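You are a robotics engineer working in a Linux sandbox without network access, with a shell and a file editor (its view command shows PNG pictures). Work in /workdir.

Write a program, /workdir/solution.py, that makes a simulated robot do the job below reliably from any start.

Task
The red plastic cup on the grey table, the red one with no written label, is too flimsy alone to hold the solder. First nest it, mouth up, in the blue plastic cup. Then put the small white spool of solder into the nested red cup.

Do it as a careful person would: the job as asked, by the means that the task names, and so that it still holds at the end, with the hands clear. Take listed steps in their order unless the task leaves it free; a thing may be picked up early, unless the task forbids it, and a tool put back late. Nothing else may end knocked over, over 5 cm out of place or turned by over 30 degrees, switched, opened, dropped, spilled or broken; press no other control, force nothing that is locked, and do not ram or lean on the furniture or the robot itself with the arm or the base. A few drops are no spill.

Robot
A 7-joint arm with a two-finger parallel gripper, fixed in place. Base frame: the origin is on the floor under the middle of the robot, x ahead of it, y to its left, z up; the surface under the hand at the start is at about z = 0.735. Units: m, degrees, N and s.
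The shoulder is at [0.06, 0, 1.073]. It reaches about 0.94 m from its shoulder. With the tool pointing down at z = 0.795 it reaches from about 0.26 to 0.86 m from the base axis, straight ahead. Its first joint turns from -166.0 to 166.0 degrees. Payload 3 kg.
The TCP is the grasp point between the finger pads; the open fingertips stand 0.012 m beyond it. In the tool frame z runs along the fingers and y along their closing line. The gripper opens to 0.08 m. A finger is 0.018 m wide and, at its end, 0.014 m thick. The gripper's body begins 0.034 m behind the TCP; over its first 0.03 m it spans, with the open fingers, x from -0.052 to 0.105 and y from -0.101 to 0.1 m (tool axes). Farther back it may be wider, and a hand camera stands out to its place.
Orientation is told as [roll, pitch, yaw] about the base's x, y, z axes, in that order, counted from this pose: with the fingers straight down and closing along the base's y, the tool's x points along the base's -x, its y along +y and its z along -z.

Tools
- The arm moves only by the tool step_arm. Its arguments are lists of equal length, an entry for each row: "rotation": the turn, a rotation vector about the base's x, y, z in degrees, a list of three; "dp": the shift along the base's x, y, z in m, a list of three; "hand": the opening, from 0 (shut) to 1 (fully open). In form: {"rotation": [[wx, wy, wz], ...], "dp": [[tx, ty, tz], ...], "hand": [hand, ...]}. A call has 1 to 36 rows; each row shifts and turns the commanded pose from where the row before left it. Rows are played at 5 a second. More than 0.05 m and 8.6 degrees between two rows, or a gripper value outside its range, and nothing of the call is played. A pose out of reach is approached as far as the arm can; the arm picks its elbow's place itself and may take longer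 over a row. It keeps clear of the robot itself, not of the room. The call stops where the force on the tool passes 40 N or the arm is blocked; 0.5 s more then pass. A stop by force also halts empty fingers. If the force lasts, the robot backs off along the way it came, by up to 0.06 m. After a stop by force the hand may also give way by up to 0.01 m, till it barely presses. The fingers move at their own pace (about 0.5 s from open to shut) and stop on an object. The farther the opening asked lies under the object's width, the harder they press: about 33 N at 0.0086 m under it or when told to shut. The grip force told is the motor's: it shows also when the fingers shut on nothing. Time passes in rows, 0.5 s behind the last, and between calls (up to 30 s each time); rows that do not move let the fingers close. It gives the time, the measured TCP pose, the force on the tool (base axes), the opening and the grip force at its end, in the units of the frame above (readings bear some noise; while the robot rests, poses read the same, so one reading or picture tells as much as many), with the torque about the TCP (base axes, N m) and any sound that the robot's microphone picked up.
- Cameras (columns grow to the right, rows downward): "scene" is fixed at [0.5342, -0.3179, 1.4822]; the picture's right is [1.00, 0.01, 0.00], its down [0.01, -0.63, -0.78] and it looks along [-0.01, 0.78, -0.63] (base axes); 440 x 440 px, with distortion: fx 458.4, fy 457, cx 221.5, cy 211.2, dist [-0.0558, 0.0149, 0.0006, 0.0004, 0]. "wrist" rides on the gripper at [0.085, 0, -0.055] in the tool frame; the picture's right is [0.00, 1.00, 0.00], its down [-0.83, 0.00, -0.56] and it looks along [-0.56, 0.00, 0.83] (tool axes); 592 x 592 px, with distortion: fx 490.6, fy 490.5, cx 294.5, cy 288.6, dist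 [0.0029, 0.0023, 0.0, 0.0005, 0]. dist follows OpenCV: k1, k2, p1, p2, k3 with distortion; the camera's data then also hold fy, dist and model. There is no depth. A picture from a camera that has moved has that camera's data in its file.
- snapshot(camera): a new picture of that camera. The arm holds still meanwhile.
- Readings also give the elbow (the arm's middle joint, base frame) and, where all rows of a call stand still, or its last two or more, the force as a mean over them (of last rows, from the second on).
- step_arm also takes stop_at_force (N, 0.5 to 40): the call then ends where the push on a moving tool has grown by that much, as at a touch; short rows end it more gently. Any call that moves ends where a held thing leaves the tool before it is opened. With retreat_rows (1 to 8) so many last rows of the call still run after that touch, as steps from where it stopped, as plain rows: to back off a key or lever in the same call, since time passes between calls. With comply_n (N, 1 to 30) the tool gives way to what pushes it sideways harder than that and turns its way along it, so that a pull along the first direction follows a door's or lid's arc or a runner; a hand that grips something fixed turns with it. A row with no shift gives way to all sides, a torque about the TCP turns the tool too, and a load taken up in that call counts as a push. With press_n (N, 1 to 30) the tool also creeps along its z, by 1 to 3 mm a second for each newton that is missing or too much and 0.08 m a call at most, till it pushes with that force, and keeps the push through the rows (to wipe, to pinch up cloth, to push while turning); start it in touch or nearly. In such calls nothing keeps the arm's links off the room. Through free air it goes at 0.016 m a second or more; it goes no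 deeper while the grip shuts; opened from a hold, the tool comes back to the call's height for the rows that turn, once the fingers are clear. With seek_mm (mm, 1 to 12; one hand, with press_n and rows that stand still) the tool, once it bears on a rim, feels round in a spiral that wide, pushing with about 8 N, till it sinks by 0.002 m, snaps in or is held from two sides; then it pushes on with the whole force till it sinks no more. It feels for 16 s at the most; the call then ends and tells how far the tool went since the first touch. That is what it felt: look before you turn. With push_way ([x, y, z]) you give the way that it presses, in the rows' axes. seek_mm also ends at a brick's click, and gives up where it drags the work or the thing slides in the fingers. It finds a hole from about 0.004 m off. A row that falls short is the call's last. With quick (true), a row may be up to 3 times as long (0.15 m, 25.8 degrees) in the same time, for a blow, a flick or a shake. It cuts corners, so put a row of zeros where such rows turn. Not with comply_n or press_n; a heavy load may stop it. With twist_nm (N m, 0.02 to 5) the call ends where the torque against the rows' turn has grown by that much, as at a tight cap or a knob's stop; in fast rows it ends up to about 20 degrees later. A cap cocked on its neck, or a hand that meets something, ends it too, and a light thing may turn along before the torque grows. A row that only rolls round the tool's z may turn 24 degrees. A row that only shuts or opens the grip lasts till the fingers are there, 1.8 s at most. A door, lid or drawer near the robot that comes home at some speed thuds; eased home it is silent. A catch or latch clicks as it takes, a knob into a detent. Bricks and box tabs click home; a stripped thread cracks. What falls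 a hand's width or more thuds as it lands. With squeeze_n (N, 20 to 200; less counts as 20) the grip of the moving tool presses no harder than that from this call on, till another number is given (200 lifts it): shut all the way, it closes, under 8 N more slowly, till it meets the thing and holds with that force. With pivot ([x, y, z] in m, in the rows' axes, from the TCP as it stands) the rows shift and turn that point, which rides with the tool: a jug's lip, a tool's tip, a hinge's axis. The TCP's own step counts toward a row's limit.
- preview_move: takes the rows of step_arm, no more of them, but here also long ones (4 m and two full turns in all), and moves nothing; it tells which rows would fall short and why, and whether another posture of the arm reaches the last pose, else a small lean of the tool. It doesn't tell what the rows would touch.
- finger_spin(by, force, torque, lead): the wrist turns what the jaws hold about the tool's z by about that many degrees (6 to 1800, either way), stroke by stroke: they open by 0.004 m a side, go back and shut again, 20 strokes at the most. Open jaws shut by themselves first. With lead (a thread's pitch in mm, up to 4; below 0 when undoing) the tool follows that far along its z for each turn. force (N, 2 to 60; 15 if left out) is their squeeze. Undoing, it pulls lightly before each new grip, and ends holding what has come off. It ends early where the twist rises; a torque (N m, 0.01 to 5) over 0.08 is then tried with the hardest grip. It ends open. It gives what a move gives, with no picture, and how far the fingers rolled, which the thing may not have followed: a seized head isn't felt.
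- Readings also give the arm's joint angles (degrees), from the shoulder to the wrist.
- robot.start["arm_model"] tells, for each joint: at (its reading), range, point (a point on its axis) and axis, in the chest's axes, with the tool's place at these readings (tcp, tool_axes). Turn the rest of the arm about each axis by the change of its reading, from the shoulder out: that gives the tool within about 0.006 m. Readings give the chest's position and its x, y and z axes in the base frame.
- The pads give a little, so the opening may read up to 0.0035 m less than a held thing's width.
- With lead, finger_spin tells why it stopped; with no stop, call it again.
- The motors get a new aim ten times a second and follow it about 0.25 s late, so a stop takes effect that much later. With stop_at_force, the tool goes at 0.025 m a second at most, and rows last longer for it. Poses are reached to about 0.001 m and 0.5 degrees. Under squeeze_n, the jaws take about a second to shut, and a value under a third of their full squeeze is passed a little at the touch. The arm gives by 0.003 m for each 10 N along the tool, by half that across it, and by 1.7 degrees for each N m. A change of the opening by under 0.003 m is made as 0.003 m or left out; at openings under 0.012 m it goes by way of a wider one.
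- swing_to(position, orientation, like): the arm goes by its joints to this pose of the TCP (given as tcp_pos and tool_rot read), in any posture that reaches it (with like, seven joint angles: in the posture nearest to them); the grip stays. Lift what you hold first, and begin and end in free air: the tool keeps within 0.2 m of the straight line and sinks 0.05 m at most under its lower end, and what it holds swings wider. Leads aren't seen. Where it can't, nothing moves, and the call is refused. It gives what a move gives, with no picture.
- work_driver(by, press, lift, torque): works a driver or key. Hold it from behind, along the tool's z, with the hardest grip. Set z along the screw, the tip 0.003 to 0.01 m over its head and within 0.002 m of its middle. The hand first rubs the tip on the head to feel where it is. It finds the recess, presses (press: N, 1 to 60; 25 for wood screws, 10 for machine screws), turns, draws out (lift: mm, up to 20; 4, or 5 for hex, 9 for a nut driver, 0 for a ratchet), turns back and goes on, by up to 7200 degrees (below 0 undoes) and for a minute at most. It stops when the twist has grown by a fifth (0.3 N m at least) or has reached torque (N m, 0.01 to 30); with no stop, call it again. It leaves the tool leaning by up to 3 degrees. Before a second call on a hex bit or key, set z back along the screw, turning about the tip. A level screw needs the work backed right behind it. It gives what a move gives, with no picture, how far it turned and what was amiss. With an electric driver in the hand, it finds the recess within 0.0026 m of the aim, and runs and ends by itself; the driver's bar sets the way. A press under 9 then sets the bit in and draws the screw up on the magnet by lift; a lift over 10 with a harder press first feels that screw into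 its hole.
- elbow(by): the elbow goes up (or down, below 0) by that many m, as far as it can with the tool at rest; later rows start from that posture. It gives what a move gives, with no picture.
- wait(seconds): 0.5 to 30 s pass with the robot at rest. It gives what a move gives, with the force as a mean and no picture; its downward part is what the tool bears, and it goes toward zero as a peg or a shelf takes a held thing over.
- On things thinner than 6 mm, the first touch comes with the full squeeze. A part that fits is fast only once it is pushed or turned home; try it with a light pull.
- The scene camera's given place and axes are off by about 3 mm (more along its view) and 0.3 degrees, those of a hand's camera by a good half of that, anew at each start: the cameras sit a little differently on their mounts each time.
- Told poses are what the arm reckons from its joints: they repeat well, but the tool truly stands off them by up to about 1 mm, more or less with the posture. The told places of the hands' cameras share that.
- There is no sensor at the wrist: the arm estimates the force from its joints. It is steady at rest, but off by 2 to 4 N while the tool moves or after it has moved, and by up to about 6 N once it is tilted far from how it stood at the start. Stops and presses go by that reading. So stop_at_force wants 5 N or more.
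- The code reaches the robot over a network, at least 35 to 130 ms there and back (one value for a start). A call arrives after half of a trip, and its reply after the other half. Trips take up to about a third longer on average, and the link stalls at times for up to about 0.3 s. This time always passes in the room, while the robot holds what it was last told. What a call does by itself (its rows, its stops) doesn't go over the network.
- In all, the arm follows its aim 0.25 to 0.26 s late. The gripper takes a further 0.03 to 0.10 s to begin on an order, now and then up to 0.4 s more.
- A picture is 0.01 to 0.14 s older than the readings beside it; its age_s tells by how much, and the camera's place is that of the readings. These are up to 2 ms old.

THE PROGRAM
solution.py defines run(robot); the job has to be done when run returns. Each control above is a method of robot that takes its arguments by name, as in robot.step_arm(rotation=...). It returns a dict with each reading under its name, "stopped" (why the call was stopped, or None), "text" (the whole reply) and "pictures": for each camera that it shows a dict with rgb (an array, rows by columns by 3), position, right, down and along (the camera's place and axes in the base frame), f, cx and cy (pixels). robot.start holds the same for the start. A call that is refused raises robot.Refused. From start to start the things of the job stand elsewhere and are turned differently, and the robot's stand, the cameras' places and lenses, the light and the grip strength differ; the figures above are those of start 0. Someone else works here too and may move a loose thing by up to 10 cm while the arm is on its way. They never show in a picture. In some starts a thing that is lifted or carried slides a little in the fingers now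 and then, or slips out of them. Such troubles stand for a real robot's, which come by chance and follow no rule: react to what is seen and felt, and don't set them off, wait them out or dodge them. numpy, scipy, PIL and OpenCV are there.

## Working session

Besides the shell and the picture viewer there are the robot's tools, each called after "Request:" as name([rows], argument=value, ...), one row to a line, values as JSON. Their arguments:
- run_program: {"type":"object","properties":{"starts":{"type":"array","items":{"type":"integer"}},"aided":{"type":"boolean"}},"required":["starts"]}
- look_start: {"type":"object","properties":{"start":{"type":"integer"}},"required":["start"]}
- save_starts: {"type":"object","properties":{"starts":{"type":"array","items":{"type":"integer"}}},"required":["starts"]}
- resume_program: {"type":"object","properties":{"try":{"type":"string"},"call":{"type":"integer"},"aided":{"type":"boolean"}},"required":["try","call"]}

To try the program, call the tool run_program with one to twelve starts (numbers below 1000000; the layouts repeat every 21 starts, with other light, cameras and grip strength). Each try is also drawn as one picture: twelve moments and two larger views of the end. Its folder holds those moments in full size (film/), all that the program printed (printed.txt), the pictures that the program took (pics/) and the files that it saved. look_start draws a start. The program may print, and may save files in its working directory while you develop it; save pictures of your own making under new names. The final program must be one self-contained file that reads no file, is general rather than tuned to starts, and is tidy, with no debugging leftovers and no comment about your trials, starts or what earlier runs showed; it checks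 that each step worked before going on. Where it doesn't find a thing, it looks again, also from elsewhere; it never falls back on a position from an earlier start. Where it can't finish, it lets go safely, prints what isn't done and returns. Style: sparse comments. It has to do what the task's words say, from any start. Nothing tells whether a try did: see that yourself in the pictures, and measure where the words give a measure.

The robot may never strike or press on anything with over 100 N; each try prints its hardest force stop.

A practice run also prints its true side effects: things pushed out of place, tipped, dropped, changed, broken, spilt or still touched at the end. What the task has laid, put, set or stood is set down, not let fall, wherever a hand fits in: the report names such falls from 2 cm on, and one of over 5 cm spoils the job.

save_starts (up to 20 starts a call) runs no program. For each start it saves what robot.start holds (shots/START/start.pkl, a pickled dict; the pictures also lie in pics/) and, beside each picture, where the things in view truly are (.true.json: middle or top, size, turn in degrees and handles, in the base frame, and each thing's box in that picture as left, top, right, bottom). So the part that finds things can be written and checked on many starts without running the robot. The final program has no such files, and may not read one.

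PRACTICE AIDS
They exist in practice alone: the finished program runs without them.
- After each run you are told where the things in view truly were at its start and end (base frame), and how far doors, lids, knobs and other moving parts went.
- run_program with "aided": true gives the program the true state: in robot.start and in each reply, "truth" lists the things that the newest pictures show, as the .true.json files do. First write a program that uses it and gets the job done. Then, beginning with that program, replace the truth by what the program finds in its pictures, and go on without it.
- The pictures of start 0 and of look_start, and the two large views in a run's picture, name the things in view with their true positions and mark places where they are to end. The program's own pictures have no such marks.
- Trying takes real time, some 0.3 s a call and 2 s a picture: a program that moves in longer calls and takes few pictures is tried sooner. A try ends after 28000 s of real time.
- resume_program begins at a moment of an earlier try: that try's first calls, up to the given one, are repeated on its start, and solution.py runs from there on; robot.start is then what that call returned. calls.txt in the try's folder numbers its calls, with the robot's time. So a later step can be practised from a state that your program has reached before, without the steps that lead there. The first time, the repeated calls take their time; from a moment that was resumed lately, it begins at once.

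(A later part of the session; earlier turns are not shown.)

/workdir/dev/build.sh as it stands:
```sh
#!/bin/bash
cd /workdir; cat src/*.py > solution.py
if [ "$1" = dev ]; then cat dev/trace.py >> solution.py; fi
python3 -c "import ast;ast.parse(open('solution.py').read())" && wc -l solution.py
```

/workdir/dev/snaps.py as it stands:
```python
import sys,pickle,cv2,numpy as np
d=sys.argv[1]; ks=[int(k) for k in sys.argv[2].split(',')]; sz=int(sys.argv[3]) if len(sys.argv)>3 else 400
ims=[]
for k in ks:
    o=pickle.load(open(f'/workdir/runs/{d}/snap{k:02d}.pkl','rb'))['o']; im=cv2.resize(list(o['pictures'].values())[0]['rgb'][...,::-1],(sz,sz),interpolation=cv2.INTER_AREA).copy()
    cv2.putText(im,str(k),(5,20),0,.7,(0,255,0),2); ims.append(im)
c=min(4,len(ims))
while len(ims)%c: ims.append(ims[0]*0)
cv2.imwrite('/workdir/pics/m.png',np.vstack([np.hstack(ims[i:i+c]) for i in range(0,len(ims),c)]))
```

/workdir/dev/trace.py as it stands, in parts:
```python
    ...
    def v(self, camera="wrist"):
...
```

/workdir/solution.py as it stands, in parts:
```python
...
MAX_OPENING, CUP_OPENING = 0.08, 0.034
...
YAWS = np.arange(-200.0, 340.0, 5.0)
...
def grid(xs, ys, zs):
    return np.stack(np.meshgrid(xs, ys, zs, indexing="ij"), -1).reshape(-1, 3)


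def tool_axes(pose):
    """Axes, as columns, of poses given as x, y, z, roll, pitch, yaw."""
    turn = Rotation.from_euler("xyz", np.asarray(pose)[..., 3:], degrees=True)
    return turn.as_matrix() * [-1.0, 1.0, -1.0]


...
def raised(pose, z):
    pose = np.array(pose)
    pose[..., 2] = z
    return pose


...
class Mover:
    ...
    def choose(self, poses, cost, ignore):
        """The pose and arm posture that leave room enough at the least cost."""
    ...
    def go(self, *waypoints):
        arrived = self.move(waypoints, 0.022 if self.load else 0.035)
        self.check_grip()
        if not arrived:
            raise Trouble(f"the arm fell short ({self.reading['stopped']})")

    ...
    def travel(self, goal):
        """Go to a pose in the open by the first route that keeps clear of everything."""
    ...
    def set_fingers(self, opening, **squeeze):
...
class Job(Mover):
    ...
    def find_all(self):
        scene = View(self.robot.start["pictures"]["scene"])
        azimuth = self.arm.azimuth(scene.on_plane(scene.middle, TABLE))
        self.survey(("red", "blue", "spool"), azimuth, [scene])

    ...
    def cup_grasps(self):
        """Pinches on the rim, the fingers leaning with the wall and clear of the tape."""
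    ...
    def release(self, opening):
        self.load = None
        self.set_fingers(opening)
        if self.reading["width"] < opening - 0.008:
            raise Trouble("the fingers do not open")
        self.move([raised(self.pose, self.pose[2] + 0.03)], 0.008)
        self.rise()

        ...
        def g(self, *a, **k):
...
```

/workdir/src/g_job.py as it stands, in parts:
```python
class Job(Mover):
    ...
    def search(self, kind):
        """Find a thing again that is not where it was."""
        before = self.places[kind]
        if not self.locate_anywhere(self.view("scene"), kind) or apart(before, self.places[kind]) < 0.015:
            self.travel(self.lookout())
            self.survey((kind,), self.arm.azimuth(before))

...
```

```bash
cd /workdir && cat > dev/summ.py <<'E'
import sys,glob,re,numpy as np
for run in sys.argv[1:]:
  for d in sorted(glob.glob('/workdir/runs/%s_*'%run),key=lambda d:int(d.split('start')[1])):
    try: L=open(d+'/log.txt').read().splitlines()
    except Exception: print(d,'no log'); continue
    S=int(d.split('start')[1])
    exc=[re.sub(r'.*EXC ','',l)[8:60] for l in L if 'EXC' in l]
    n=lambda w:sum((' '+w+' ') in l for l in L)
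    gaps=[l.split('gap ')[-1][2:] for l in L if 'make_room' in l]
    ws=[re.search(r' w(\S+)',l).group(1) for l in L if 'squeeze' in l]
    P={}
    for l in L:
        m=re.search(r'locate \(view,(\w+)[^)]*\)  -> True (\[[^\]]*\])',l)
        if m: P.setdefault(m.group(1),[]).append(eval(m.group(2)))
    mv=' '.join('%s%.0f'%(k[0],1e3*np.hypot(*(np.array(v)-v[0])[:,:2].T).max()) for k,v in sorted(P.items()))
    R=[np.array(eval(re.search(r'None (\(.*\))',l).group(1))) for l in L if 'refit_load' in l and 'None (' in l]
    sl=['%.0fmm/%.0fdeg'%(1e3*np.linalg.norm(a[0]-b[0]),57*np.linalg.norm(a[1]-b[1])) for a,b in zip(R,R[1:]) if 1e-4<np.linalg.norm(a-b) and (a[0][1]**2>.0009)==(b[0][1]**2>.0009)]
    print(S,'L%d'%(S%21),'t',L[-2][:5],'snaps',n('snap'),'miss',sum('locate (view,' in l and ')  -> False' in l and '0.6)' not in l for l in L),'search',n('search'),'gaps',','.join(gaps),'w',','.join(ws),'| moved',mv,sl or '',list(dict.fromkeys(exc)) or '',open(d+'/printed.txt').read()[:4])
E
python3 dev/summ.py 011 012 013; grep -vE "snap|refit|choose" runs/013_start227/log.txt | cut -c1-150 | sed -n '30,75p'
```

```text
7 L7 t  71.6 snaps 16 miss 0 search 0 gaps 028,156,020,176 w 0.0046,0.0445 | moved b2 n3 r3 s6   Done
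16 L16 t  80.8 snaps 20 miss 1 search 1 gaps 069,163,040,195 w 0.0044,0.0456 | moved b1 n2 r7 s2 ['8mm/0deg']  Done
210 L0 t  73.3 snaps 19 miss 0 search 0 gaps 032,162,054,030,197 w 0.0044,0.0458 | moved b2 n1 r0 s96   Done
211 L1 t  76.8 snaps 17 miss 0 search 0 gaps 030,070,033,032,198 w 0.0045,0.0453 | moved b2 n3 r2 s66   Done
212 L2 t  66.0 snaps 16 miss 0 search 0 gaps 032,156,054,198 w 0.0040,0.0451 | moved b3 n4 r3 s2   Done
213 L3 t  62.4 snaps 15 miss 0 search 0 gaps 033,149,050,199 w 0.0037,0.0450 | moved b6 n1 r7 s5   Done
214 L4 t  71.8 snaps 21 miss 0 search 0 gaps 036,147,028,135 w 0.0045,0.0459 | moved b3 n8 r5 s6 ['2mm/10deg', '1mm/5deg']  Done
215 L5 t  64.1 snaps 16 miss 0 search 0 gaps 034,126,034,178 w 0.0045,0.0456 | moved b2 n2 r4 s3 ['0mm/3deg']  Done
216 L6 t  68.3 snaps 16 miss 0 search 0 gaps 032,155,029,179 w 0.0047,0.0452 | moved b2 n4 r3 s2 ['7mm/0deg']  Done
218 L8 t  76.7 snaps 18 miss 0 search 0 gaps 028,030,155,024,182 w 0.0038,0.0458 | moved b2 n8 r2 s2   Done
219 L9 t  66.9 snaps 22 miss 11 search 1 gaps 095,068,155 w 0.0039 | moved b4 r4 s3  ["'there is no room for the hand at the red cup') "] Not 
220 L10 t  66.2 snaps 17 miss 0 search 0 gaps 033,164,054,201 w 0.0044,0.0458 | moved b5 n4 r6 s4   Done
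30 L9 t  65.8 snaps 15 miss 0 search 0 gaps 064,155,054,197 w 0.0045,0.0454 | moved b3 n2 r1 s1   Done
37 L16 t  63.2 snaps 14 miss 0 search 0 gaps 072,157,041,201 w 0.0044,0.0459 | moved b3 n2 r4 s5   Done
79 L16 t  69.5 snaps 15 miss 0 search 0 gaps 074,154,042,199 w 0.0034,0.0456 | moved b2 n10 r3 s2   Done
100 L16 t  73.8 snaps 19 miss 0 search 0 gaps 068,155,039,197 w 0.0041,0.0458 | moved b3 n17 r5 s3   Done
121 L16 t  67.0 snaps 17 miss 0 search 0 gaps 073,155,042,197 w 0.0038,0.0454 | moved b4 n10 r4 s3   Done
219 L9 t  71.4 snaps 19 miss 0 search 0 gaps 096,156,054,054,206 w 0.0045,0.0456 | moved b1 n5 r3 s82   Done
221 L11 t  67.0 snaps 15 miss 0 search 0 gaps 031,160,054,197 w 0.0045,0.0445 | moved b1 n3 r2 s3 ['6mm/0deg']  Done
222 L12 t   1.1 snaps 0 miss 0 search 0 gaps  w  | moved   ["'there is no free way for the arm') "] Not 
223 L13 t  69.1 snaps 16 miss 0 search 0 gaps 034,155,054,197 w 0.0030,0.0444 | moved b2 n1 r2 s3   Done
224 L14 t  72.6 snaps 19 miss 0 search 0 gaps 029,152,054,197 w 0.0030,0.0445 | moved b5 n4 r6 s6 ['0mm/7deg', '0mm/4deg']  Done
225 L15 t  75.8 snaps 16 miss 0 search 0 gaps 082,155,020,165 w 0.0039,0.0458 | moved b1 n8 r1 s1   Done
227 L17 t  89.3 snaps 25 miss 0 search 0 gaps 035,159,054,054,200 w 0.0043,0.0450 | moved b7 n5 r10 s79 ['7mm/0deg', '0mm/3deg']  Done
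 33.8  move (([0.4747, 0.584, 1.0, -8.1, -0.1, -5.0]),0.022)  -> True | [0.4761, 0.5845, 1.0007, -8.4, -0.2, -4.6] F[2.4, 0.2, -1.1] w0.0043 g29 J3 14
 33.8  locate (view,blue)  -> True [0.4614, 0.5388, 0.853]
 35.2  locate (view,blue)  -> True [0.4614, 0.5388, 0.853]
 36.5  move (([0.4615, 0.5852, 1.0, -8.1108, 2.9424, 0.0]),0.022)  -> True | [0.4613, 0.5853, 1.0002, -7.9, 3.1, -0.1] F[-0.9, 0.8, -0.6] w0.0043 g29 
 36.5  locate (view,blue)  -> True [0.4616, 0.5391, 0.853]
 36.5  make_room ([0.4617, 0.5855, 0.8776, -8.1108, 2.9424, 0.0],0,blue)  -> None gap 0.159
 37.6  move (([0.4617, 0.5855, 0.9896, -8.1108, 2.9424, 0.0]),0.022)  -> True | [0.4622, 0.5856, 0.99, -8.1, 2.6, -0.2] F[-0.2, 0.2, -1.4] w0.0043 g29
 37.6  locate (view,blue)  -> True [0.4613, 0.539, 0.853]
 43.9  move (([0.4614, 0.5854, 0.8696, -8.1108, 2.9424, 0.0]),0.005) {'stop_at_force': 6} -> False | [0.4624, 0.5857, 0.8716, -8.1, 2.7, -0.1] F[1.4, 
 44.8  move (([0.4624, 0.5857, 0.8786, -8.1, 2.7, -0.1]))  -> True | [0.4622, 0.5855, 0.8792, -8.1, 2.8, -0.1] F[-1.3, 0.5, -1.1] w0.0043 g29 J3 14 
 46.2   set_fingers (0.034)  -> None | [0.4622, 0.5856, 0.8792, -8.1, 2.7, 0.4] F[-0.9, 0.9, -1.2] w0.0344 g0 J3 14 
 47.6   move (([0.4622, 0.5856, 0.9092, -8.1, 2.7, 0.4]),0.008)  -> True | [0.4622, 0.585, 0.9092, -8.1, 2.7, 0.4] F[0.2, 0.6, -0.3] w0.0344 g0 J3 15 
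 48.9   move (([0.4622, 0.585, 1.0, -8.1, 2.7, 0.4]),0.035)  -> True | [0.4615, 0.5855, 0.9992, -8.1, 2.8, 0.3] F[0.4, -0.2, -1.4] w0.0344 g0 J3 15 
 48.9  release (0.034)  -> None 
 48.9 nest_cup ()  -> None 
 50.0  move (([0.4613, 0.539, 1.0, 0.0, 0.0, 5.0]),0.035)  -> True | [0.4612, 0.5391, 1.0002, 0.2, 0.2, 4.9] F[-1.1, 2.2, -1.3] w0.0344 g0 J3 17 
 50.0  locate (view,nest)  -> True [0.4573, 0.5416, 0.8842]
 51.4  locate (view,nest)  -> True [0.4577, 0.5415, 0.884]
 51.4 is_nested ()  -> True 
 53.2   set_fingers (0.08)  -> None | [0.4619, 0.5385, 1.0004, 0.1, 0.2, 4.7] F[-1.0, 1.4, -0.8] w0.0800 g0 J3 17 
 56.2   move (([0.5011, 0.191, 1.0, 0.0, 0.0, 5.0]),0.035)  -> True | [0.5009, 0.1913, 1.0001, -0.1, 0.1, 4.8] F[1.2, 0.1, -0.8] w0.0800 g0 J3 6 
 56.2   locate (view,spool)  -> True [0.4998, 0.1947, 0.7645]
 56.2   make_room ([0.4998, 0.1947, 0.755, 0.0, 0.0, 5.0],0,spool)  -> None gap 0.054
 58.3   move (([0.4998, 0.1947, 0.81, 0.0, 0.0, 5.0]),0.035)  -> True | [0.4996, 0.1958, 0.8098, 0.0, -0.1, 5.4] F[0.2, 0.4, 0.3] w0.0800 g0 J3 5 
 58.3   locate (view,spool)  -> True [0.5559, 0.1764, 0.7645]
 59.6   locate (view,spool)  -> True [0.5813, 0.1671, 0.7645]
 61.0   locate (view,spool)  -> True [0.5814, 0.1671, 0.7645]
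 63.3   move (([0.4995, 0.1954, 1.0, 0.0, -0.2, 5.4]),0.035)  -> True | [0.4991, 0.1952, 1.0003, -0.2, -0.2, 5.3] F[0.1, 0.5, -1.2] w0.0800 g0 J3 7 
 64.5   move (([0.5814, 0.1671, 1.0, 0.0, 0.0, 10.0]),0.035)  -> True | [0.5818, 0.1673, 1.0004, 0.2, 0.2, 10.0] F[2.1, 0.9, -0.2] w0.0800 g0 J3 4 
 64.5   locate (view,spool)  -> True [0.5819, 0.1647, 0.7645]
 64.5   make_room ([0.5819, 0.1647, 0.755, 0.0, 0.0, 10.0],0,spool)  -> None gap 0.054
 66.6   move (([0.5819, 0.1647, 0.81, 0.0, 0.0, 10.0]),0.035)  -> True | [0.5819, 0.165, 0.8106, -0.2, -0.2, 10.0] F[-0.8, 0.1, -1.9] w0.0800 g0 J3 3 
 66.6   locate (view,spool)  -> True [0.5816, 0.167, 0.7645]
 70.0   move (([0.5816, 0.167, 0.755, 0.0, 0.0, 10.0]),0.005) {'stop_at_force': 10} -> True | [0.582, 0.1665, 0.7544, 0.3, -0.1, 10.0] F[-0.1, -1.1, -
 71.6   set_fingers (0) {'squeeze_n': 40} -> None | [0.5818, 0.1668, 0.7546, 0.3, -0.1, 10.0] F[-0.2, -0.5, 0.4] w0.0450 g29 J3 3 
 74.7   move (([0.5818, 0.1668, 1.0, 0.3, -0.1, 10.0]),0.022)  -> True | [0.5815, 0.1667, 0.9994, 0.2, 0.0, 9.9] F[1.1, 0.6, -2.5] w0.0446 g28 J3 5 
 74.7  take (spool,fn,0.08,40)  -> None 
 79.2  move (([0.4579, 0.5413, 1.0, 0.3, -0.1, 20.0]),0.022)  -> True | [0.4574, 0.542, 1.0001, 0.6, 0.1, 20.0] F[0.4, -1.9, 1.0] w0.0443 g28 J3 19 
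 79.2  locate (view,nest)  -> True [0.4578, 0.5413, 0.8836]
 79.2  make_room ([0.458, 0.5412, 0.9019, 0.3, -0.1, 20.0],0,nest)  -> None gap 0.200
 80.9  move (([0.458, 0.5412, 0.9299, 0.3, -0.1, 20.0]),0.022)  -> True | [0.4588, 0.541, 0.9302, 0.2, -0.2, 20.0] F[-0.5, 0.6, -2.2] w0.0443 g27 J3 1
 80.9  locate (view,nest)  -> True [0.4572, 0.5416, 0.8829]
 83.0  move (([0.4574, 0.5415, 0.9012, 0.3, -0.1, 20.0]),0.005) {'stop_at_force': 8} -> True | [0.4578, 0.5412, 0.9013, 0.2, -0.2, 20.0] F[0.1, 1.1, -
 84.5   set_fingers (0.066)  -> None | [0.4578, 0.5412, 0.9013, 0.2, -0.2, 20.0] F[0.2, 1.0, -1.9] w0.0663 g0 J3 17 
 85.9   move (([0.4578, 0.5412, 0.9313, 0.2, -0.2, 20.0]),0.008)  -> True | [0.4572, 0.5415, 0.9307, 0.2, -0.2, 20.0] F[-0.1, 0.8, 0.1] w0.0663 g0 J3 
 87.0   move (([0.4572, 0.5415, 1.0, 0.2, -0.2, 20.0]),0.035)  -> True | [0.4568, 0.5412, 1.0001, 0.1, -0.2, 19.9] F[1.2, -0.2, -1.3] w0.0663 g0 J3 18
```

```bash
cd /workdir && for d in 011_start16 012_start214 012_start216 013_start221 013_start224 013_start227; do echo == $d; grep refit_load runs/$d/log.txt | sed 's/refit_load (view)  -> None//' | uniq -f1 | tr -s ' '; done; grep -A3 -E "^grip 60|^move 71" runs/006_start16/printed.txt | cut -c1-170 | tail -5; tail -5 runs/006_start16/printed.txt | cut -c1-170; cd dev; python3 snaps.py 013_start227 20,21,22,23 400
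```

```text
== 011_start16
 33.5 ([0.0004, 0.0454, -0.0033],[0.0017, 0.1426, -0.9898])
 36.9 ([0.0004, 0.0454, 0.0051],[0.0017, 0.1426, -0.9898])
 67.3 ([0.0002, -0.0001, -0.0064],[0.0, -0.0052, -1.0])
 72.0 ([0.0002, -0.0001, -0.0064],[0.0, -0.0052, -1.0])
== 012_start214
 25.1 ([0.0008, -0.0463, 0.0085],[0.0017, -0.2281, -0.9736])
 27.7 ([-0.0008, -0.0463, 0.0085],[0.1807, -0.2281, -0.9567])
 28.9 ([-0.0001, -0.0463, 0.0085],[0.0986, -0.2281, -0.9686])
 59.6 ([-0.0025, 0.0004, -0.0099],[-0.1771, -0.0034, -0.9842])
 62.3 ([-0.0025, 0.0004, -0.0099],[-0.1771, -0.0034, -0.9842])
== 012_start216
 21.8 ([0.0002, -0.0465, -0.0032],[-0.0017, -0.1409, -0.99])
 26.1 ([0.0002, -0.0465, -0.0032],[-0.0017, -0.1409, -0.99])
 27.1 ([0.0002, -0.0465, 0.0038],[-0.0017, -0.1409, -0.99])
 53.2 ([-0.0022, 0.0003, -0.0096],[-0.1771, 0.0017, -0.9842])
 58.4 ([-0.0022, 0.0003, -0.0096],[-0.1771, 0.0017, -0.9842])
== 013_start221
 22.3 ([0.0008, -0.0458, -0.0027],[-0.0052, -0.1444, -0.9895])
 27.0 ([0.0008, -0.0458, 0.0034],[-0.0052, -0.1444, -0.9895])
 54.4 ([-0.0004, 0.0, -0.01],[-0.0035, 0.0017, -1.0])
 57.8 ([-0.0004, 0.0, -0.01],[-0.0035, 0.0017, -1.0])
== 013_start224
 26.3 ([0.0002, -0.0459, -0.0024],[0.0052, -0.1392, -0.9903])
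 31.3 ([0.0005, -0.0459, -0.0024],[0.1326, -0.1392, -0.9813])
 33.8 ([0.0004, -0.0459, -0.0024],[0.0684, -0.1392, -0.9879])
 60.9 ([-0.0008, -0.0007, -0.0093],[0.0, 0.0, -1.0])
 64.5 ([-0.0008, -0.0007, -0.0093],[0.0, 0.0, -1.0])
== 013_start227
 29.0 ([0.0004, -0.0463, -0.0028],[-0.0017, -0.1409, -0.99])
 33.8 ([0.0004, -0.0463, 0.0041],[-0.0017, -0.1409, -0.99])
 35.2 ([0.0002, -0.0463, 0.0041],[0.0513, -0.1409, -0.9887])
 74.7 ([0.0001, 0.0002, -0.0099],[-0.0017, 0.0052, -1.0])
 79.2 ([0.0001, 0.0002, -0.0099],[-0.0017, 0.0052, -1.0])
--
move 71.2 [0.3768, 0.517, 0.889] [-0.1, 0.1, 0.0] F [-0.1, 0.5, 1.8] T [-0.09, -0.01, -0.11] w 0.0558 29.4 [57.6, 23.7, 0.9, 114.8, -0.5, 41.7, 58.8] stopped in row 13: t
snap 4 wrist [('taped', [0.375, 0.516, 0.819], 0), ('blue ', [0.376, 0.518, 0.795], 0), ('solde', [0.376, 0.517, 0.873], 180)]
snap 5 scene [('taped', [0.375, 0.516, 0.819], 0), ('blue ', [0.376, 0.518, 0.795], 0), ('solde', [0.376, 0.517, 0.873], 180)]
grip 72.4 [0.3769, 0.5173, 0.8913] [-0.3, 0.1, 0.0] F [0.2, 0.3, 1.7] T [-0.19, -0.01, -0.08] w 0.0598 0.4 [57.7, 23.6, 0.9, 114.5, -0.6, 42.3, 58.9] stopped in row 2: th
stopped in row 2: the force on the tool passed its limit at 40 N (the readings are from after the stop); the commanded pose is now the measured one
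snap 6 wrist [('taped', [0.375, 0.522, 0.819], 0), ('blue ', [0.377, 0.524, 0.795], 0), ('solde', [0.377, 0.523, 0.794], 175)]
move 74.0 [0.3745, 0.5168, 0.9681] [-0.2, 0.1, 0.0] F [-0.5, 1.5, -1.9] T [-0.1, -0.17, -0.11] w 0.0598 0.0 [57.3, 16.3, 1.4, 112.8, -0.5, 51.2, 59.0] None [] None
snap 7 wrist [('taped', [0.375, 0.522, 0.819], 0), ('blue ', [0.377, 0.524, 0.795], 0), ('solde', [0.376, 0.524, 0.792], 173)]
snap 8 scene [('taped', [0.375, 0.522, 0.819], 0), ('blue ', [0.377, 0.524, 0.795], 0), ('solde', [0.376, 0.524, 0.792], 173)]
```

View /workdir/pics/m.png

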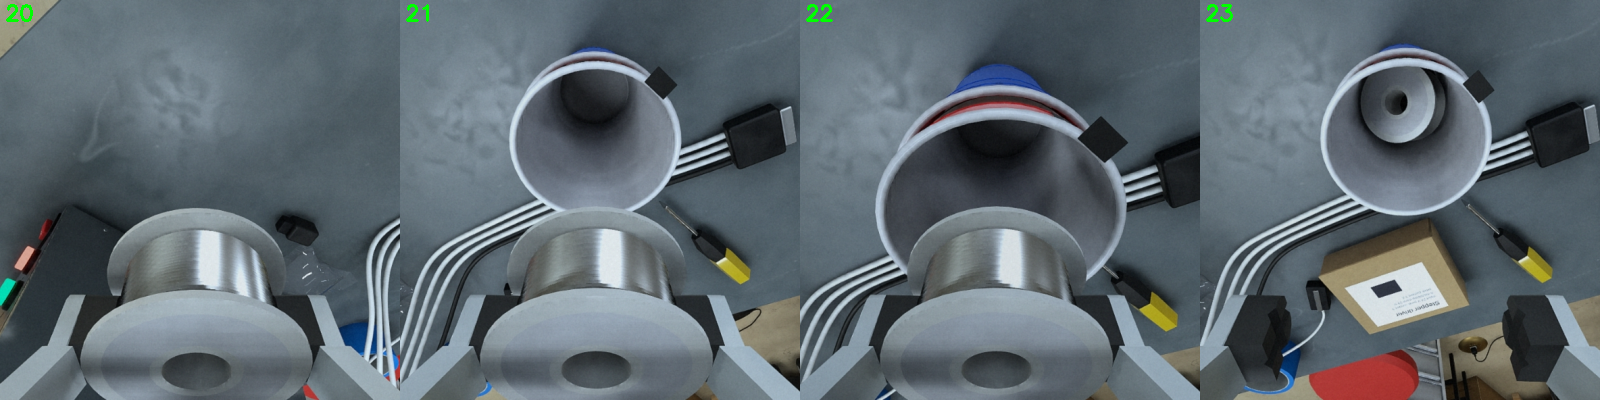

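```bash
cd /workdir && grep -E "stop_at_force': 6" runs/012_start214/log.txt runs/012_start216/log.txt runs/013_start221/log.txt | cut -c20-170; cat src/*.py > solution.py; cat >> solution.py <<'E'

def run(robot):
    job = Job(robot); job.find_all()
    blue = job.places.pop("blue"); job.places["red"], red = blue, job.places["red"]; job.tape = None
    poses, cost = job.cup_grasps(); i, sw = job.choose(poses, cost, "red"); g = poses[i]
    job.set_fingers(CUP_OPENING); job.travel(raised(g, 1.0)); job.go(g); job.set_fingers(0.0, squeeze_n=30)
    up = raised(g, g[2] + 0.01); job.go(up)
    if blue[0] > 0.4:
        way = [np.r_[blue + Rotation.from_euler("z", a, degrees=True).apply(up[:3] - blue), up[3:5], up[5] + a] for a in range(5, 66, 5)]
    else:
        way = [up + [-0.05, -0.05, 0, 0, 0, 0]]
    job.go(*way); job.go(raised(way[-1], g[2])); job.release(CUP_OPENING)
E
```

```text
og.txt: 36.5  move (([0.1859, 0.4971, 0.8697, -13.2523, 5.6608, 40.0]),0.005) {'stop_at_force': 6} -> True | [0.1851, 0.4976, 0.8708, -13.7, 5.6, 40.1]
og.txt: 32.5  move (([0.3584, 0.446, 0.8692, -8.1, -0.1, -10.0]),0.005) {'stop_at_force': 6} -> True | [0.3582, 0.446, 0.8709, -8.1, -0.1, -10.0] F[-0.
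og.txt: 34.0  move (([-0.0217, 0.4411, 0.8687, -8.3, -0.3, 40.0]),0.005) {'stop_at_force': 6} -> True | [-0.0217, 0.4411, 0.8704, -8.4, -0.6, 40.2] F[-
```

Request:
run_program(starts=[0,14], aided=true)

```text
start 0: the program ran to its end; ended at 24 s after 15 calls; force stops 0; side effects: none; picture: runs/014_start0/film.png
truly, at the start (base frame, m): taped plastic cup middle [0.723, 0.219, 0.795], turned -45.0 degrees; blue plastic cup middle [0.487, 0.552, 0.795], turned 138.0 degrees; solder spool middle [0.607, 0.148, 0.75], turned -15.0 degrees
truly, at the end (base frame, m): taped plastic cup middle [0.723, 0.219, 0.795], turned -45.0 degrees; blue plastic cup middle [0.49, 0.554, 0.795], turned -157.0 degrees; solder spool middle [0.607, 0.148, 0.75], turned -15.0 degrees; carton lid middle [0.69, 0.617, 0.77], turned to -0.0 degrees (shut 0.0, open 150.0); motor cable middle [0.739, 0.506, 0.813]; motor cable middle [0.729, 0.499, 0.798]; motor cable middle [0.722, 0.492, 0.791]; motor cable middle [0.716, 0.484, 0.785]; motor connector middle [0.452, 0.715, 0.745], turned -45.0 degrees; small carton middle [0.7, 0.626, 0.753], turned -45.0 degrees; screwdriver middle [0.595, 0.733, 0.747], turned -115.0 degrees; limit switch middle [0.779, 0.536, 0.743], turned -70.0 degrees; parts bag middle [0.812, 0.353, 0.751]; limit switch cable middle [0.927, 0.457, 0.836]
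truly, parts that move: carton lid turns from 0 (shut) to 150 (open) degrees: -0 at the start, -0 to -0 on the way, -0 at the end

start 14: the program ran to its end; ended at 23 s after 17 calls; force stops 0; side effects: cup tipped; cup was pushed out of place; cup was dropped, not set down; picture: runs/014_start14/film.png
truly, at the start (base frame, m): taped plastic cup middle [0.687, 0.255, 0.795], turned -45.0 degrees; blue plastic cup middle [0.269, 0.395, 0.795], turned 166.0 degrees; solder spool middle [0.483, 0.216, 0.75], turned -87.0 degrees; emergency stop button middle [0.768, 0.115, 1.09], slid to 0.0 (shut 0.0, open 0.008); enable button middle [0.729, 0.056, 0.853], slid to -0.0 (shut 0.0, open 0.004)
truly, at the end (base frame, m): taped plastic cup middle [0.687, 0.255, 0.795], turned -45.0 degrees; blue plastic cup middle [0.211, 0.395, 0.039], turned 180.0 degrees; solder spool middle [0.483, 0.216, 0.75], turned -87.0 degrees
truly, parts that move: emergency stop button slides from 0 (shut) to 8 (open) mm: 0 at the start, 0 to 0 on the way, 0 at the end; enable button slides from 0 (shut) to 4 (open) mm: -0 at the start, -0 to -0 on the way, -0 at the end
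```

```bash
cd /workdir && python3 - <<'E'
import cv2
im=cv2.imread('runs/014_start14/film.png'); cv2.imwrite('pics/m.png',cv2.resize(im[200:600],None,fx=1,fy=1))
E
dev/build.sh dev; cat >> solution.py <<'E'

def _flange(self):
    yaw, pitch = grid(YAWS, [0.0, -10.0, 10.0, -17.0], [0.0]).T[:2]
    poses = np.column_stack([np.zeros((len(yaw), 4)), pitch, yaw])
    poses[:, :3] = self.places["spool"] + 0.001 * tool_axes(poses)[:, :, 2]
    return poses, 4e-4 * abs(pitch)
Job.spool_grasps = _flange
E
```

```text
983 solution.py
```

View /workdir/pics/m.png

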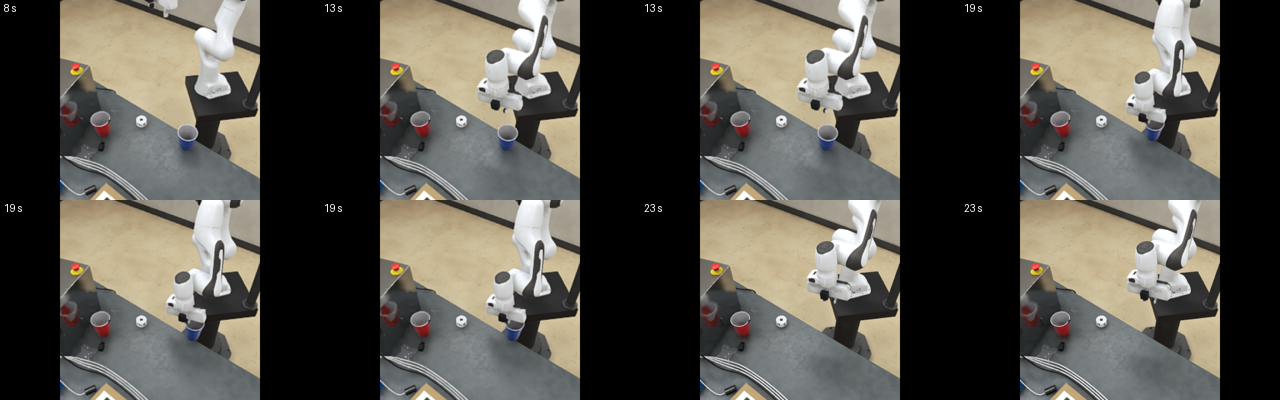

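Request:
run_program(starts=[222,228,229,230,232,234,235,238,246,247,268,289])

```text
start 222: the program ran to its end; ended at 6 s after 2 calls; force stops 0; side effects: none; picture: runs/015_start222/film.png
truly, at the start (base frame, m): taped plastic cup middle [0.306, 0.666, 0.795], turned 0.0 degrees; blue plastic cup middle [0.171, 0.522, 0.795], turned -92.0 degrees; solder spool middle [0.439, 0.462, 0.75], turned 137.0 degrees
truly, at the end (base frame, m): taped plastic cup middle [0.306, 0.666, 0.795], turned 0.0 degrees; blue plastic cup middle [0.171, 0.522, 0.795], turned -92.0 degrees; solder spool middle [0.439, 0.462, 0.75], turned 137.0 degrees
Not done: nesting the red cup in the blue cup and putting the spool into the nested cup, because the arm fell short (None).

start 228: the program ran to its end; ended at 64 s after 46 calls; force stops 0; side effects: none; picture: runs/015_start228/film.png
truly, at the start (base frame, m): taped plastic cup middle [0.356, 0.666, 0.795], turned 0.0 degrees; blue plastic cup middle [0.033, 0.517, 0.795], turned -108.0 degrees; solder spool middle [0.201, 0.466, 0.75], turned -176.0 degrees; emergency stop button middle [0.512, 0.625, 1.09], slid to 0.0 (shut 0.0, open 0.008)
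truly, at the end (base frame, m): taped plastic cup middle [0.032, 0.526, 0.824], turned 2.0 degrees; blue plastic cup middle [0.034, 0.526, 0.795], turned -110.0 degrees; solder spool middle [0.035, 0.528, 0.796], turned -176.0 degrees; motor cable middle [0.164, 0.849, 0.785]; motor cable middle [0.163, 0.859, 0.791]; motor cable middle [0.162, 0.869, 0.798]; motor cable middle [0.165, 0.88, 0.813]; inlet connector middle [0.298, 0.739, 0.747], turned 30.0 degrees
truly, parts that move: emergency stop button slides from 0 (shut) to 8 (open) mm: 0 at the start, 0 to 0 on the way, 0 at the end; enable button slides from 0 (shut) to 4 (open) mm: -0 at the start, -0 to -0 on the way, -0 at the end; cabinet mains switch turns from -10 (shut) to 10 (open) degrees: 10 at the start, 10 to 10 on the way, 10 at the end; carton lid turns from 0 (shut) to 150 (open) degrees: -0 at the start, -0 to -0 on the way, -0 at the end
Done: the red cup is nested in the blue cup and holds the spool.

start 229: the program ran to its end; ended at 91 s after 66 calls; force stops 0; side effects: none; picture: runs/015_start229/film.png
truly, at the start (base frame, m): taped plastic cup middle [0.356, 0.616, 0.795], turned 0.0 degrees; blue plastic cup middle [0.143, 0.508, 0.795], turned -17.0 degrees; solder spool middle [0.397, 0.4, 0.75], turned -142.0 degrees; emergency stop button middle [0.512, 0.575, 1.09], slid to 0.0 (shut 0.0, open 0.008); enable button middle [0.526, 0.505, 0.853], slid to -0.0 (shut 0.0, open 0.004); drive cabinet middle [0.537, 0.707, 0.905], turned 17.0 degrees; cabinet mains switch middle [0.527, 0.509, 0.762], turned to 10.0 degrees (shut -10.0, open 10.0)
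truly, at the end (base frame, m): taped plastic cup middle [0.103, 0.495, 0.822], turned 33.0 degrees; blue plastic cup middle [0.105, 0.497, 0.795], turned -14.0 degrees; solder spool middle [0.105, 0.498, 0.793], turned -139.0 degrees; inlet connector middle [0.298, 0.689, 0.747], turned 30.0 degrees; motor cable middle [0.164, 0.799, 0.785]; motor cable middle [0.163, 0.809, 0.791]; motor cable middle [0.162, 0.819, 0.798]; motor cable middle [0.165, 0.83, 0.813]; emergency stop button middle [0.512, 0.575, 1.09], slid to 0.0 (shut 0.0, open 0.008); parts bag middle [0.324, 0.773, 0.751]; carton lid middle [0.052, 0.874, 0.77], turned to -0.0 degrees (shut 0.0, open 150.0)
truly, parts that move: emergency stop button slides from 0 (shut) to 8 (open) mm: 0 at the start, 0 to 0 on the way, 0 at the end; enable button slides from 0 (shut) to 4 (open) mm: -0 at the start, -0 to -0 on the way, -0 at the end; cabinet mains switch turns from -10 (shut) to 10 (open) degrees: 10 at the start, 10 to 10 on the way, 10 at the end; carton lid turns from 0 (shut) to 150 (open) degrees: -0 at the start, -0 to -0 on the way, -0 at the end
Done: the red cup is nested in the blue cup and holds the spool.

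start 230: the program ran to its end; ended at 77 s after 55 calls; force stops 0; side effects: none; picture: runs/015_start230/film.png
truly, at the start (base frame, m): taped plastic cup middle [0.652, 0.29, 0.795], turned -45.0 degrees; blue plastic cup middle [0.394, 0.455, 0.795], turned 138.0 degrees; solder spool middle [0.629, 0.052, 0.75], turned 100.0 degrees; emergency stop button middle [0.733, 0.15, 1.09], slid to 0.0 (shut 0.0, open 0.008); enable button middle [0.693, 0.091, 0.853], slid to -0.0 (shut 0.0, open 0.004)
truly, at the end (base frame, m): taped plastic cup middle [0.394, 0.465, 0.821], turned -46.0 degrees; blue plastic cup middle [0.396, 0.463, 0.795], turned 138.0 degrees; solder spool middle [0.396, 0.464, 0.793], turned 104.0 degrees; motor cable middle [0.646, 0.555, 0.785]; motor cable middle [0.652, 0.563, 0.791]; motor cable middle [0.658, 0.57, 0.798]; motor cable middle [0.669, 0.576, 0.813]; inlet connector middle [0.663, 0.383, 0.747], turned -15.0 degrees; carton lid middle [0.62, 0.687, 0.77], turned to -0.0 degrees (shut 0.0, open 150.0); motor connector middle [0.381, 0.786, 0.745], turned -45.0 degrees; small carton middle [0.629, 0.697, 0.753], turned -45.0 degrees; parts bag middle [0.741, 0.423, 0.751]; limit switch middle [0.709, 0.607, 0.743], turned -70.0 degrees
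truly, parts that move: emergency stop button slides from 0 (shut) to 8 (open) mm: 0 at the start, 0 to 0 on the way, 0 at the end; enable button slides from 0 (shut) to 4 (open) mm: -0 at the start, -0 to -0 on the way, -0 at the end; cabinet mains switch turns from -10 (shut) to 10 (open) degrees: 10 at the start, 10 to 10 on the way, 10 at the end; carton lid turns from 0 (shut) to 150 (open) degrees: -0 at the start, -0 to -0 on the way, -0 at the end
Done: the red cup is nested in the blue cup and holds the spool.

start 232: the program ran to its end; ended at 82 s after 61 calls; force stops 0; side effects: none; picture: runs/015_start232/film.png
truly, at the start (base frame, m): taped plastic cup middle [0.306, 0.666, 0.795], turned 0.0 degrees; blue plastic cup middle [0.054, 0.579, 0.795], turned -115.0 degrees; solder spool middle [0.181, 0.586, 0.75], turned 49.0 degrees; emergency stop button middle [0.462, 0.625, 1.09], slid to 0.0 (shut 0.0, open 0.008)
truly, at the end (base frame, m): taped plastic cup middle [0.039, 0.585, 0.82], turned -6.0 degrees; blue plastic cup middle [0.042, 0.585, 0.795], turned -108.0 degrees; solder spool middle [0.041, 0.586, 0.792], turned 42.0 degrees; motor cable middle [0.114, 0.849, 0.785]; motor cable middle [0.113, 0.859, 0.791]; motor cable middle [0.112, 0.869, 0.798]; inlet connector middle [0.248, 0.739, 0.747], turned 30.0 degrees; motor cable middle [0.115, 0.88, 0.813]; parts bag middle [0.274, 0.823, 0.751]; carton lid middle [0.002, 0.924, 0.77], turned to -0.0 degrees (shut 0.0, open 150.0); emergency stop button middle [0.462, 0.625, 1.09], slid to 0.0 (shut 0.0, open 0.008); limit switch middle [0.122, 0.93, 0.743], turned -25.0 degrees; small carton middle [0.002, 0.938, 0.753], turned 0.0 degrees
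truly, parts that move: emergency stop button slides from 0 (shut) to 8 (open) mm: 0 at the start, 0 to 0 on the way, 0 at the end; enable button slides from 0 (shut) to 4 (open) mm: -0 at the start, -0 to -0 on the way, -0 at the end; cabinet mains switch turns from -10 (shut) to 10 (open) degrees: 10 at the start, 10 to 10 on the way, 10 at the end; carton lid turns from 0 (shut) to 150 (open) degrees: -0 at the start, -0 to -0 on the way, -0 at the end
Done: the red cup is nested in the blue cup and holds the spool.

start 234: the program ran to its end; ended at 66 s after 52 calls; force stops 0; side effects: none; picture: runs/015_start234/film.png
truly, at the start (base frame, m): taped plastic cup middle [0.306, 0.666, 0.795], turned 0.0 degrees; blue plastic cup middle [0.014, 0.658, 0.795], turned 27.0 degrees; solder spool middle [0.183, 0.543, 0.75], turned -124.0 degrees; emergency stop button middle [0.462, 0.625, 1.09], slid to 0.0 (shut 0.0, open 0.008)
truly, at the end (base frame, m): taped plastic cup middle [0.011, 0.66, 0.823], turned -4.0 degrees; blue plastic cup middle [0.014, 0.66, 0.795], turned 28.0 degrees; solder spool middle [0.015, 0.661, 0.794], turned -119.0 degrees; motor cable middle [0.114, 0.849, 0.785]; motor cable middle [0.113, 0.859, 0.791]; motor cable middle [0.115, 0.88, 0.813]; motor cable middle [0.112, 0.869, 0.798]; carton lid middle [0.002, 0.924, 0.77], turned to -0.0 degrees (shut 0.0, open 150.0); inlet connector middle [0.248, 0.739, 0.747], turned 30.0 degrees; small carton middle [0.002, 0.938, 0.753], turned 0.0 degrees; limit switch middle [0.122, 0.93, 0.743], turned -25.0 degrees; parts bag middle [0.274, 0.823, 0.751]
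truly, parts that move: emergency stop button slides from 0 (shut) to 8 (open) mm: 0 at the start, 0 to 0 on the way, 0 at the end; enable button slides from 0 (shut) to 4 (open) mm: -0 at the start, -0 to -0 on the way, -0 at the end; cabinet mains switch turns from -10 (shut) to 10 (open) degrees: 10 at the start, 10 to 10 on the way, 10 at the end; carton lid turns from 0 (shut) to 150 (open) degrees: -0 at the start, -0 to -0 on the way, -0 at the end
Done: the red cup is nested in the blue cup and holds the spool.

start 235: the program ran to its end; ended at 67 s after 48 calls; force stops 0; side effects: none; picture: runs/015_start235/film.png
truly, at the start (base frame, m): taped plastic cup middle [0.306, 0.616, 0.795], turned 0.0 degrees; blue plastic cup middle [0.218, 0.461, 0.795], turned -9.0 degrees; solder spool middle [0.428, 0.43, 0.75], turned -86.0 degrees; emergency stop button middle [0.462, 0.575, 1.09], slid to 0.0 (shut 0.0, open 0.008); enable button middle [0.476, 0.505, 0.853], slid to -0.0 (shut 0.0, open 0.004); cabinet mains switch middle [0.477, 0.509, 0.762], turned to 10.0 degrees (shut -10.0, open 10.0); drive cabinet middle [0.487, 0.707, 0.905], turned 17.0 degrees
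truly, at the end (base frame, m): taped plastic cup middle [0.217, 0.466, 0.824], turned 4.0 degrees; blue plastic cup middle [0.22, 0.466, 0.795], turned -7.0 degrees; solder spool middle [0.22, 0.468, 0.795], turned -87.0 degrees; emergency stop button middle [0.462, 0.575, 1.09], slid to 0.0 (shut 0.0, open 0.008); inlet connector middle [0.248, 0.689, 0.747], turned 30.0 degrees; drive cabinet middle [0.487, 0.707, 0.905], turned 17.0 degrees; parts bag middle [0.274, 0.773, 0.751]; motor cable middle [0.114, 0.799, 0.785]; motor cable middle [0.113, 0.809, 0.791]; motor cable middle [0.112, 0.819, 0.798]; motor cable middle [0.115, 0.83, 0.813]
truly, parts that move: emergency stop button slides from 0 (shut) to 8 (open) mm: 0 at the start, 0 to 0 on the way, 0 at the end; enable button slides from 0 (shut) to 4 (open) mm: -0 at the start, -0 to -0 on the way, -0 at the end; cabinet mains switch turns from -10 (shut) to 10 (open) degrees: 10 at the start, 10 to 10 on the way, 10 at the end
Done: the red cup is nested in the blue cup and holds the spool.

start 238: the program ran to its end; ended at 73 s after 49 calls; force stops 0; side effects: none; picture: runs/015_start238/film.png
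truly, at the start (base frame, m): taped plastic cup middle [0.356, 0.666, 0.795], turned 0.0 degrees; blue plastic cup middle [0.095, 0.697, 0.795], turned 1.0 degrees; solder spool middle [0.575, 0.485, 0.75], turned -176.0 degrees; emergency stop button middle [0.512, 0.625, 1.09], slid to 0.0 (shut 0.0, open 0.008)
truly, at the end (base frame, m): taped plastic cup middle [0.087, 0.701, 0.821], turned -5.0 degrees; blue plastic cup middle [0.089, 0.701, 0.795], turned -1.0 degrees; solder spool middle [0.09, 0.702, 0.792], turned -178.0 degrees; motor cable middle [0.165, 0.88, 0.813]; motor cable middle [0.164, 0.849, 0.785]; motor cable middle [0.163, 0.859, 0.791]; motor cable middle [0.162, 0.869, 0.798]; carton lid middle [0.052, 0.924, 0.77], turned to -0.0 degrees (shut 0.0, open 150.0); inlet connector middle [0.298, 0.739, 0.747], turned 30.0 degrees; small carton middle [0.052, 0.938, 0.753], turned 0.0 degrees; limit switch middle [0.172, 0.93, 0.743], turned -25.0 degrees; parts bag middle [0.324, 0.823, 0.751]; motor connector middle [-0.186, 0.825, 0.745], turned 0.0 degrees; limit switch cable middle [0.332, 0.978, 0.836]; screwdriver middle [-0.098, 0.939, 0.747], turned -70.0 degrees; emergency stop button middle [0.512, 0.625, 1.09], slid to 0.0 (shut 0.0, open 0.008)
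truly, parts that move: emergency stop button slides from 0 (shut) to 8 (open) mm: 0 at the start, 0 to 0 on the way, 0 at the end; enable button slides from 0 (shut) to 4 (open) mm: -0 at the start, -0 to -0 on the way, -0 at the end; cabinet mains switch turns from -10 (shut) to 10 (open) degrees: 10 at the start, 10 to 10 on the way, 10 at the end; carton lid turns from 0 (shut) to 150 (open) degrees: -0 at the start, -0 to -0 on the way, -0 at the end
Done: the red cup is nested in the blue cup and holds the spool.

start 246: the program ran to its end; ended at 72 s after 49 calls; force stops 0; side effects: none; picture: runs/015_start246/film.png
truly, at the start (base frame, m): taped plastic cup middle [0.597, 0.426, 0.795], turned -1.0 degrees; blue plastic cup middle [0.307, 0.485, 0.795], turned 40.0 degrees; solder spool middle [0.67, 0.008, 0.75], turned -38.0 degrees; emergency stop button middle [0.768, 0.115, 1.09], slid to 0.0 (shut 0.0, open 0.008); enable button middle [0.729, 0.056, 0.853], slid to -0.0 (shut 0.0, open 0.004)
truly, at the end (base frame, m): taped plastic cup middle [0.309, 0.48, 0.825], turned 29.0 degrees; blue plastic cup middle [0.312, 0.482, 0.795], turned 42.0 degrees; solder spool middle [0.313, 0.481, 0.796], turned -35.0 degrees; motor connector middle [0.417, 0.75, 0.745], turned -45.0 degrees; motor cable middle [0.681, 0.52, 0.785]; motor cable middle [0.687, 0.528, 0.791]; motor cable middle [0.694, 0.535, 0.798]; motor cable middle [0.704, 0.541, 0.813]
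truly, parts that move: emergency stop button slides from 0 (shut) to 8 (open) mm: 0 at the start, 0 to 0 on the way, 0 at the end; enable button slides from 0 (shut) to 4 (open) mm: -0 at the start, -0 to -0 on the way, -0 at the end; carton lid turns from 0 (shut) to 150 (open) degrees: -0 at the start, -0 to -0 on the way, -0 at the end; cabinet mains switch turns from -10 (shut) to 10 (open) degrees: 10 at the start, 10 to 10 on the way, 10 at the end
Done: the red cup is nested in the blue cup and holds the spool.

start 247: the program ran to its end; ended at 141 s after 104 calls; force stops 0; side effects: none; picture: runs/015_start247/film.png
truly, at the start (base frame, m): taped plastic cup middle [0.613, 0.423, 0.795], turned 53.0 degrees; blue plastic cup middle [0.375, 0.499, 0.795], turned -69.0 degrees; solder spool middle [0.559, 0.123, 0.75], turned 150.0 degrees; enable button middle [0.729, 0.056, 0.853], slid to -0.0 (shut 0.0, open 0.004); drive cabinet middle [0.88, 0.191, 0.905], turned -28.0 degrees; inlet connector middle [0.698, 0.347, 0.747], turned -15.0 degrees; cabinet mains switch middle [0.733, 0.059, 0.762], turned to 10.0 degrees (shut -10.0, open 10.0)
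truly, at the end (base frame, m): taped plastic cup middle [0.379, 0.491, 0.822], turned 80.0 degrees; blue plastic cup middle [0.379, 0.494, 0.795], turned -73.0 degrees; solder spool middle [0.565, 0.355, 0.75], turned 31.0 degrees; motor connector middle [0.417, 0.75, 0.745], turned -45.0 degrees; motor cable middle [0.681, 0.52, 0.785]; motor cable middle [0.687, 0.528, 0.791]; motor cable middle [0.694, 0.535, 0.798]; motor cable middle [0.704, 0.541, 0.813]; carton lid middle [0.655, 0.652, 0.77], turned to -0.0 degrees (shut 0.0, open 150.0); small carton middle [0.665, 0.662, 0.753], turned -45.0 degrees; inlet connector middle [0.698, 0.347, 0.747], turned -15.0 degrees; screwdriver middle [0.56, 0.768, 0.747], turned -115.0 degrees
truly, parts that move: enable button slides from 0 (shut) to 4 (open) mm: -0 at the start, -0 to -0 on the way, -0 at the end; cabinet mains switch turns from -10 (shut) to 10 (open) degrees: 10 at the start, 10 to 10 on the way, 10 at the end; emergency stop button slides from 0 (shut) to 8 (open) mm: 0 at the start, 0 to 0 on the way, 0 at the end; carton lid turns from 0 (shut) to 150 (open) degrees: -0 at the start, -0 to -0 on the way, -0 at the end
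Not done: putting the spool into the nested cup, because the spool is not in the fingers.

start 268: the program ran to its end; ended at 81 s after 60 calls; force stops 0; side effects: none; picture: runs/015_start268/film.png
truly, at the start (base frame, m): taped plastic cup middle [0.613, 0.423, 0.795], turned 53.0 degrees; blue plastic cup middle [0.375, 0.499, 0.795], turned -69.0 degrees; solder spool middle [0.559, 0.123, 0.75], turned 150.0 degrees
truly, at the end (base frame, m): taped plastic cup middle [0.382, 0.491, 0.823], turned 80.0 degrees; blue plastic cup middle [0.383, 0.494, 0.795], turned -67.0 degrees; solder spool middle [0.383, 0.493, 0.795], turned 147.0 degrees; motor connector middle [0.417, 0.75, 0.745], turned -45.0 degrees; motor cable middle [0.681, 0.52, 0.785]; motor cable middle [0.687, 0.528, 0.791]; motor cable middle [0.694, 0.535, 0.798]; motor cable middle [0.704, 0.541, 0.813]; carton lid middle [0.655, 0.652, 0.77], turned to -0.0 degrees (shut 0.0, open 150.0); small carton middle [0.665, 0.662, 0.753], turned -45.0 degrees; inlet connector middle [0.698, 0.347, 0.747], turned -15.0 degrees; screwdriver middle [0.56, 0.768, 0.747], turned -115.0 degrees
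truly, parts that move: emergency stop button slides from 0 (shut) to 8 (open) mm: 0 at the start, 0 to 0 on the way, 0 at the end; enable button slides from 0 (shut) to 4 (open) mm: -0 at the start, -0 to -0 on the way, -0 at the end; cabinet mains switch turns from -10 (shut) to 10 (open) degrees: 10 at the start, 10 to 10 on the way, 10 at the end; carton lid turns from 0 (shut) to 150 (open) degrees: -0 at the start, -0 to -0 on the way, -0 at the end
Done: the red cup is nested in the blue cup and holds the spool.

start 289: the program ran to its end; ended at 105 s after 75 calls; force stops 0; side effects: none; picture: runs/015_start289/film.png
truly, at the start (base frame, m): taped plastic cup middle [0.613, 0.423, 0.795], turned 53.0 degrees; blue plastic cup middle [0.375, 0.499, 0.795], turned -69.0 degrees; solder spool middle [0.559, 0.123, 0.75], turned 150.0 degrees
truly, at the end (base frame, m): taped plastic cup middle [0.376, 0.492, 0.824], turned 73.0 degrees; blue plastic cup middle [0.377, 0.495, 0.795], turned -70.0 degrees; solder spool middle [0.379, 0.494, 0.796], turned 130.0 degrees; motor connector middle [0.416, 0.75, 0.745], turned -45.0 degrees; motor cable middle [0.681, 0.52, 0.785]; motor cable middle [0.687, 0.528, 0.791]; motor cable middle [0.693, 0.535, 0.798]; motor cable middle [0.704, 0.541, 0.813]; carton lid middle [0.655, 0.652, 0.77], turned to -0.0 degrees (shut 0.0, open 150.0); small carton middle [0.664, 0.662, 0.753], turned -45.0 degrees; inlet connector middle [0.698, 0.348, 0.747], turned -15.0 degrees; screwdriver middle [0.559, 0.769, 0.747], turned -115.0 degrees
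truly, parts that move: emergency stop button slides from 0 (shut) to 8 (open) mm: 0 at the start, 0 to 0 on the way, 0 at the end; carton lid turns from 0 (shut) to 150 (open) degrees: -0 at the start, -0 to -0 on the way, -0 at the end; enable button slides from 0 (shut) to 4 (open) mm: -0 at the start, -0 to -0 on the way, -0 at the end; cabinet mains switch turns from -10 (shut) to 10 (open) degrees: 10 at the start, 10 to 10 on the way, 10 at the end
Done: the red cup is nested in the blue cup and holds the spool.
```

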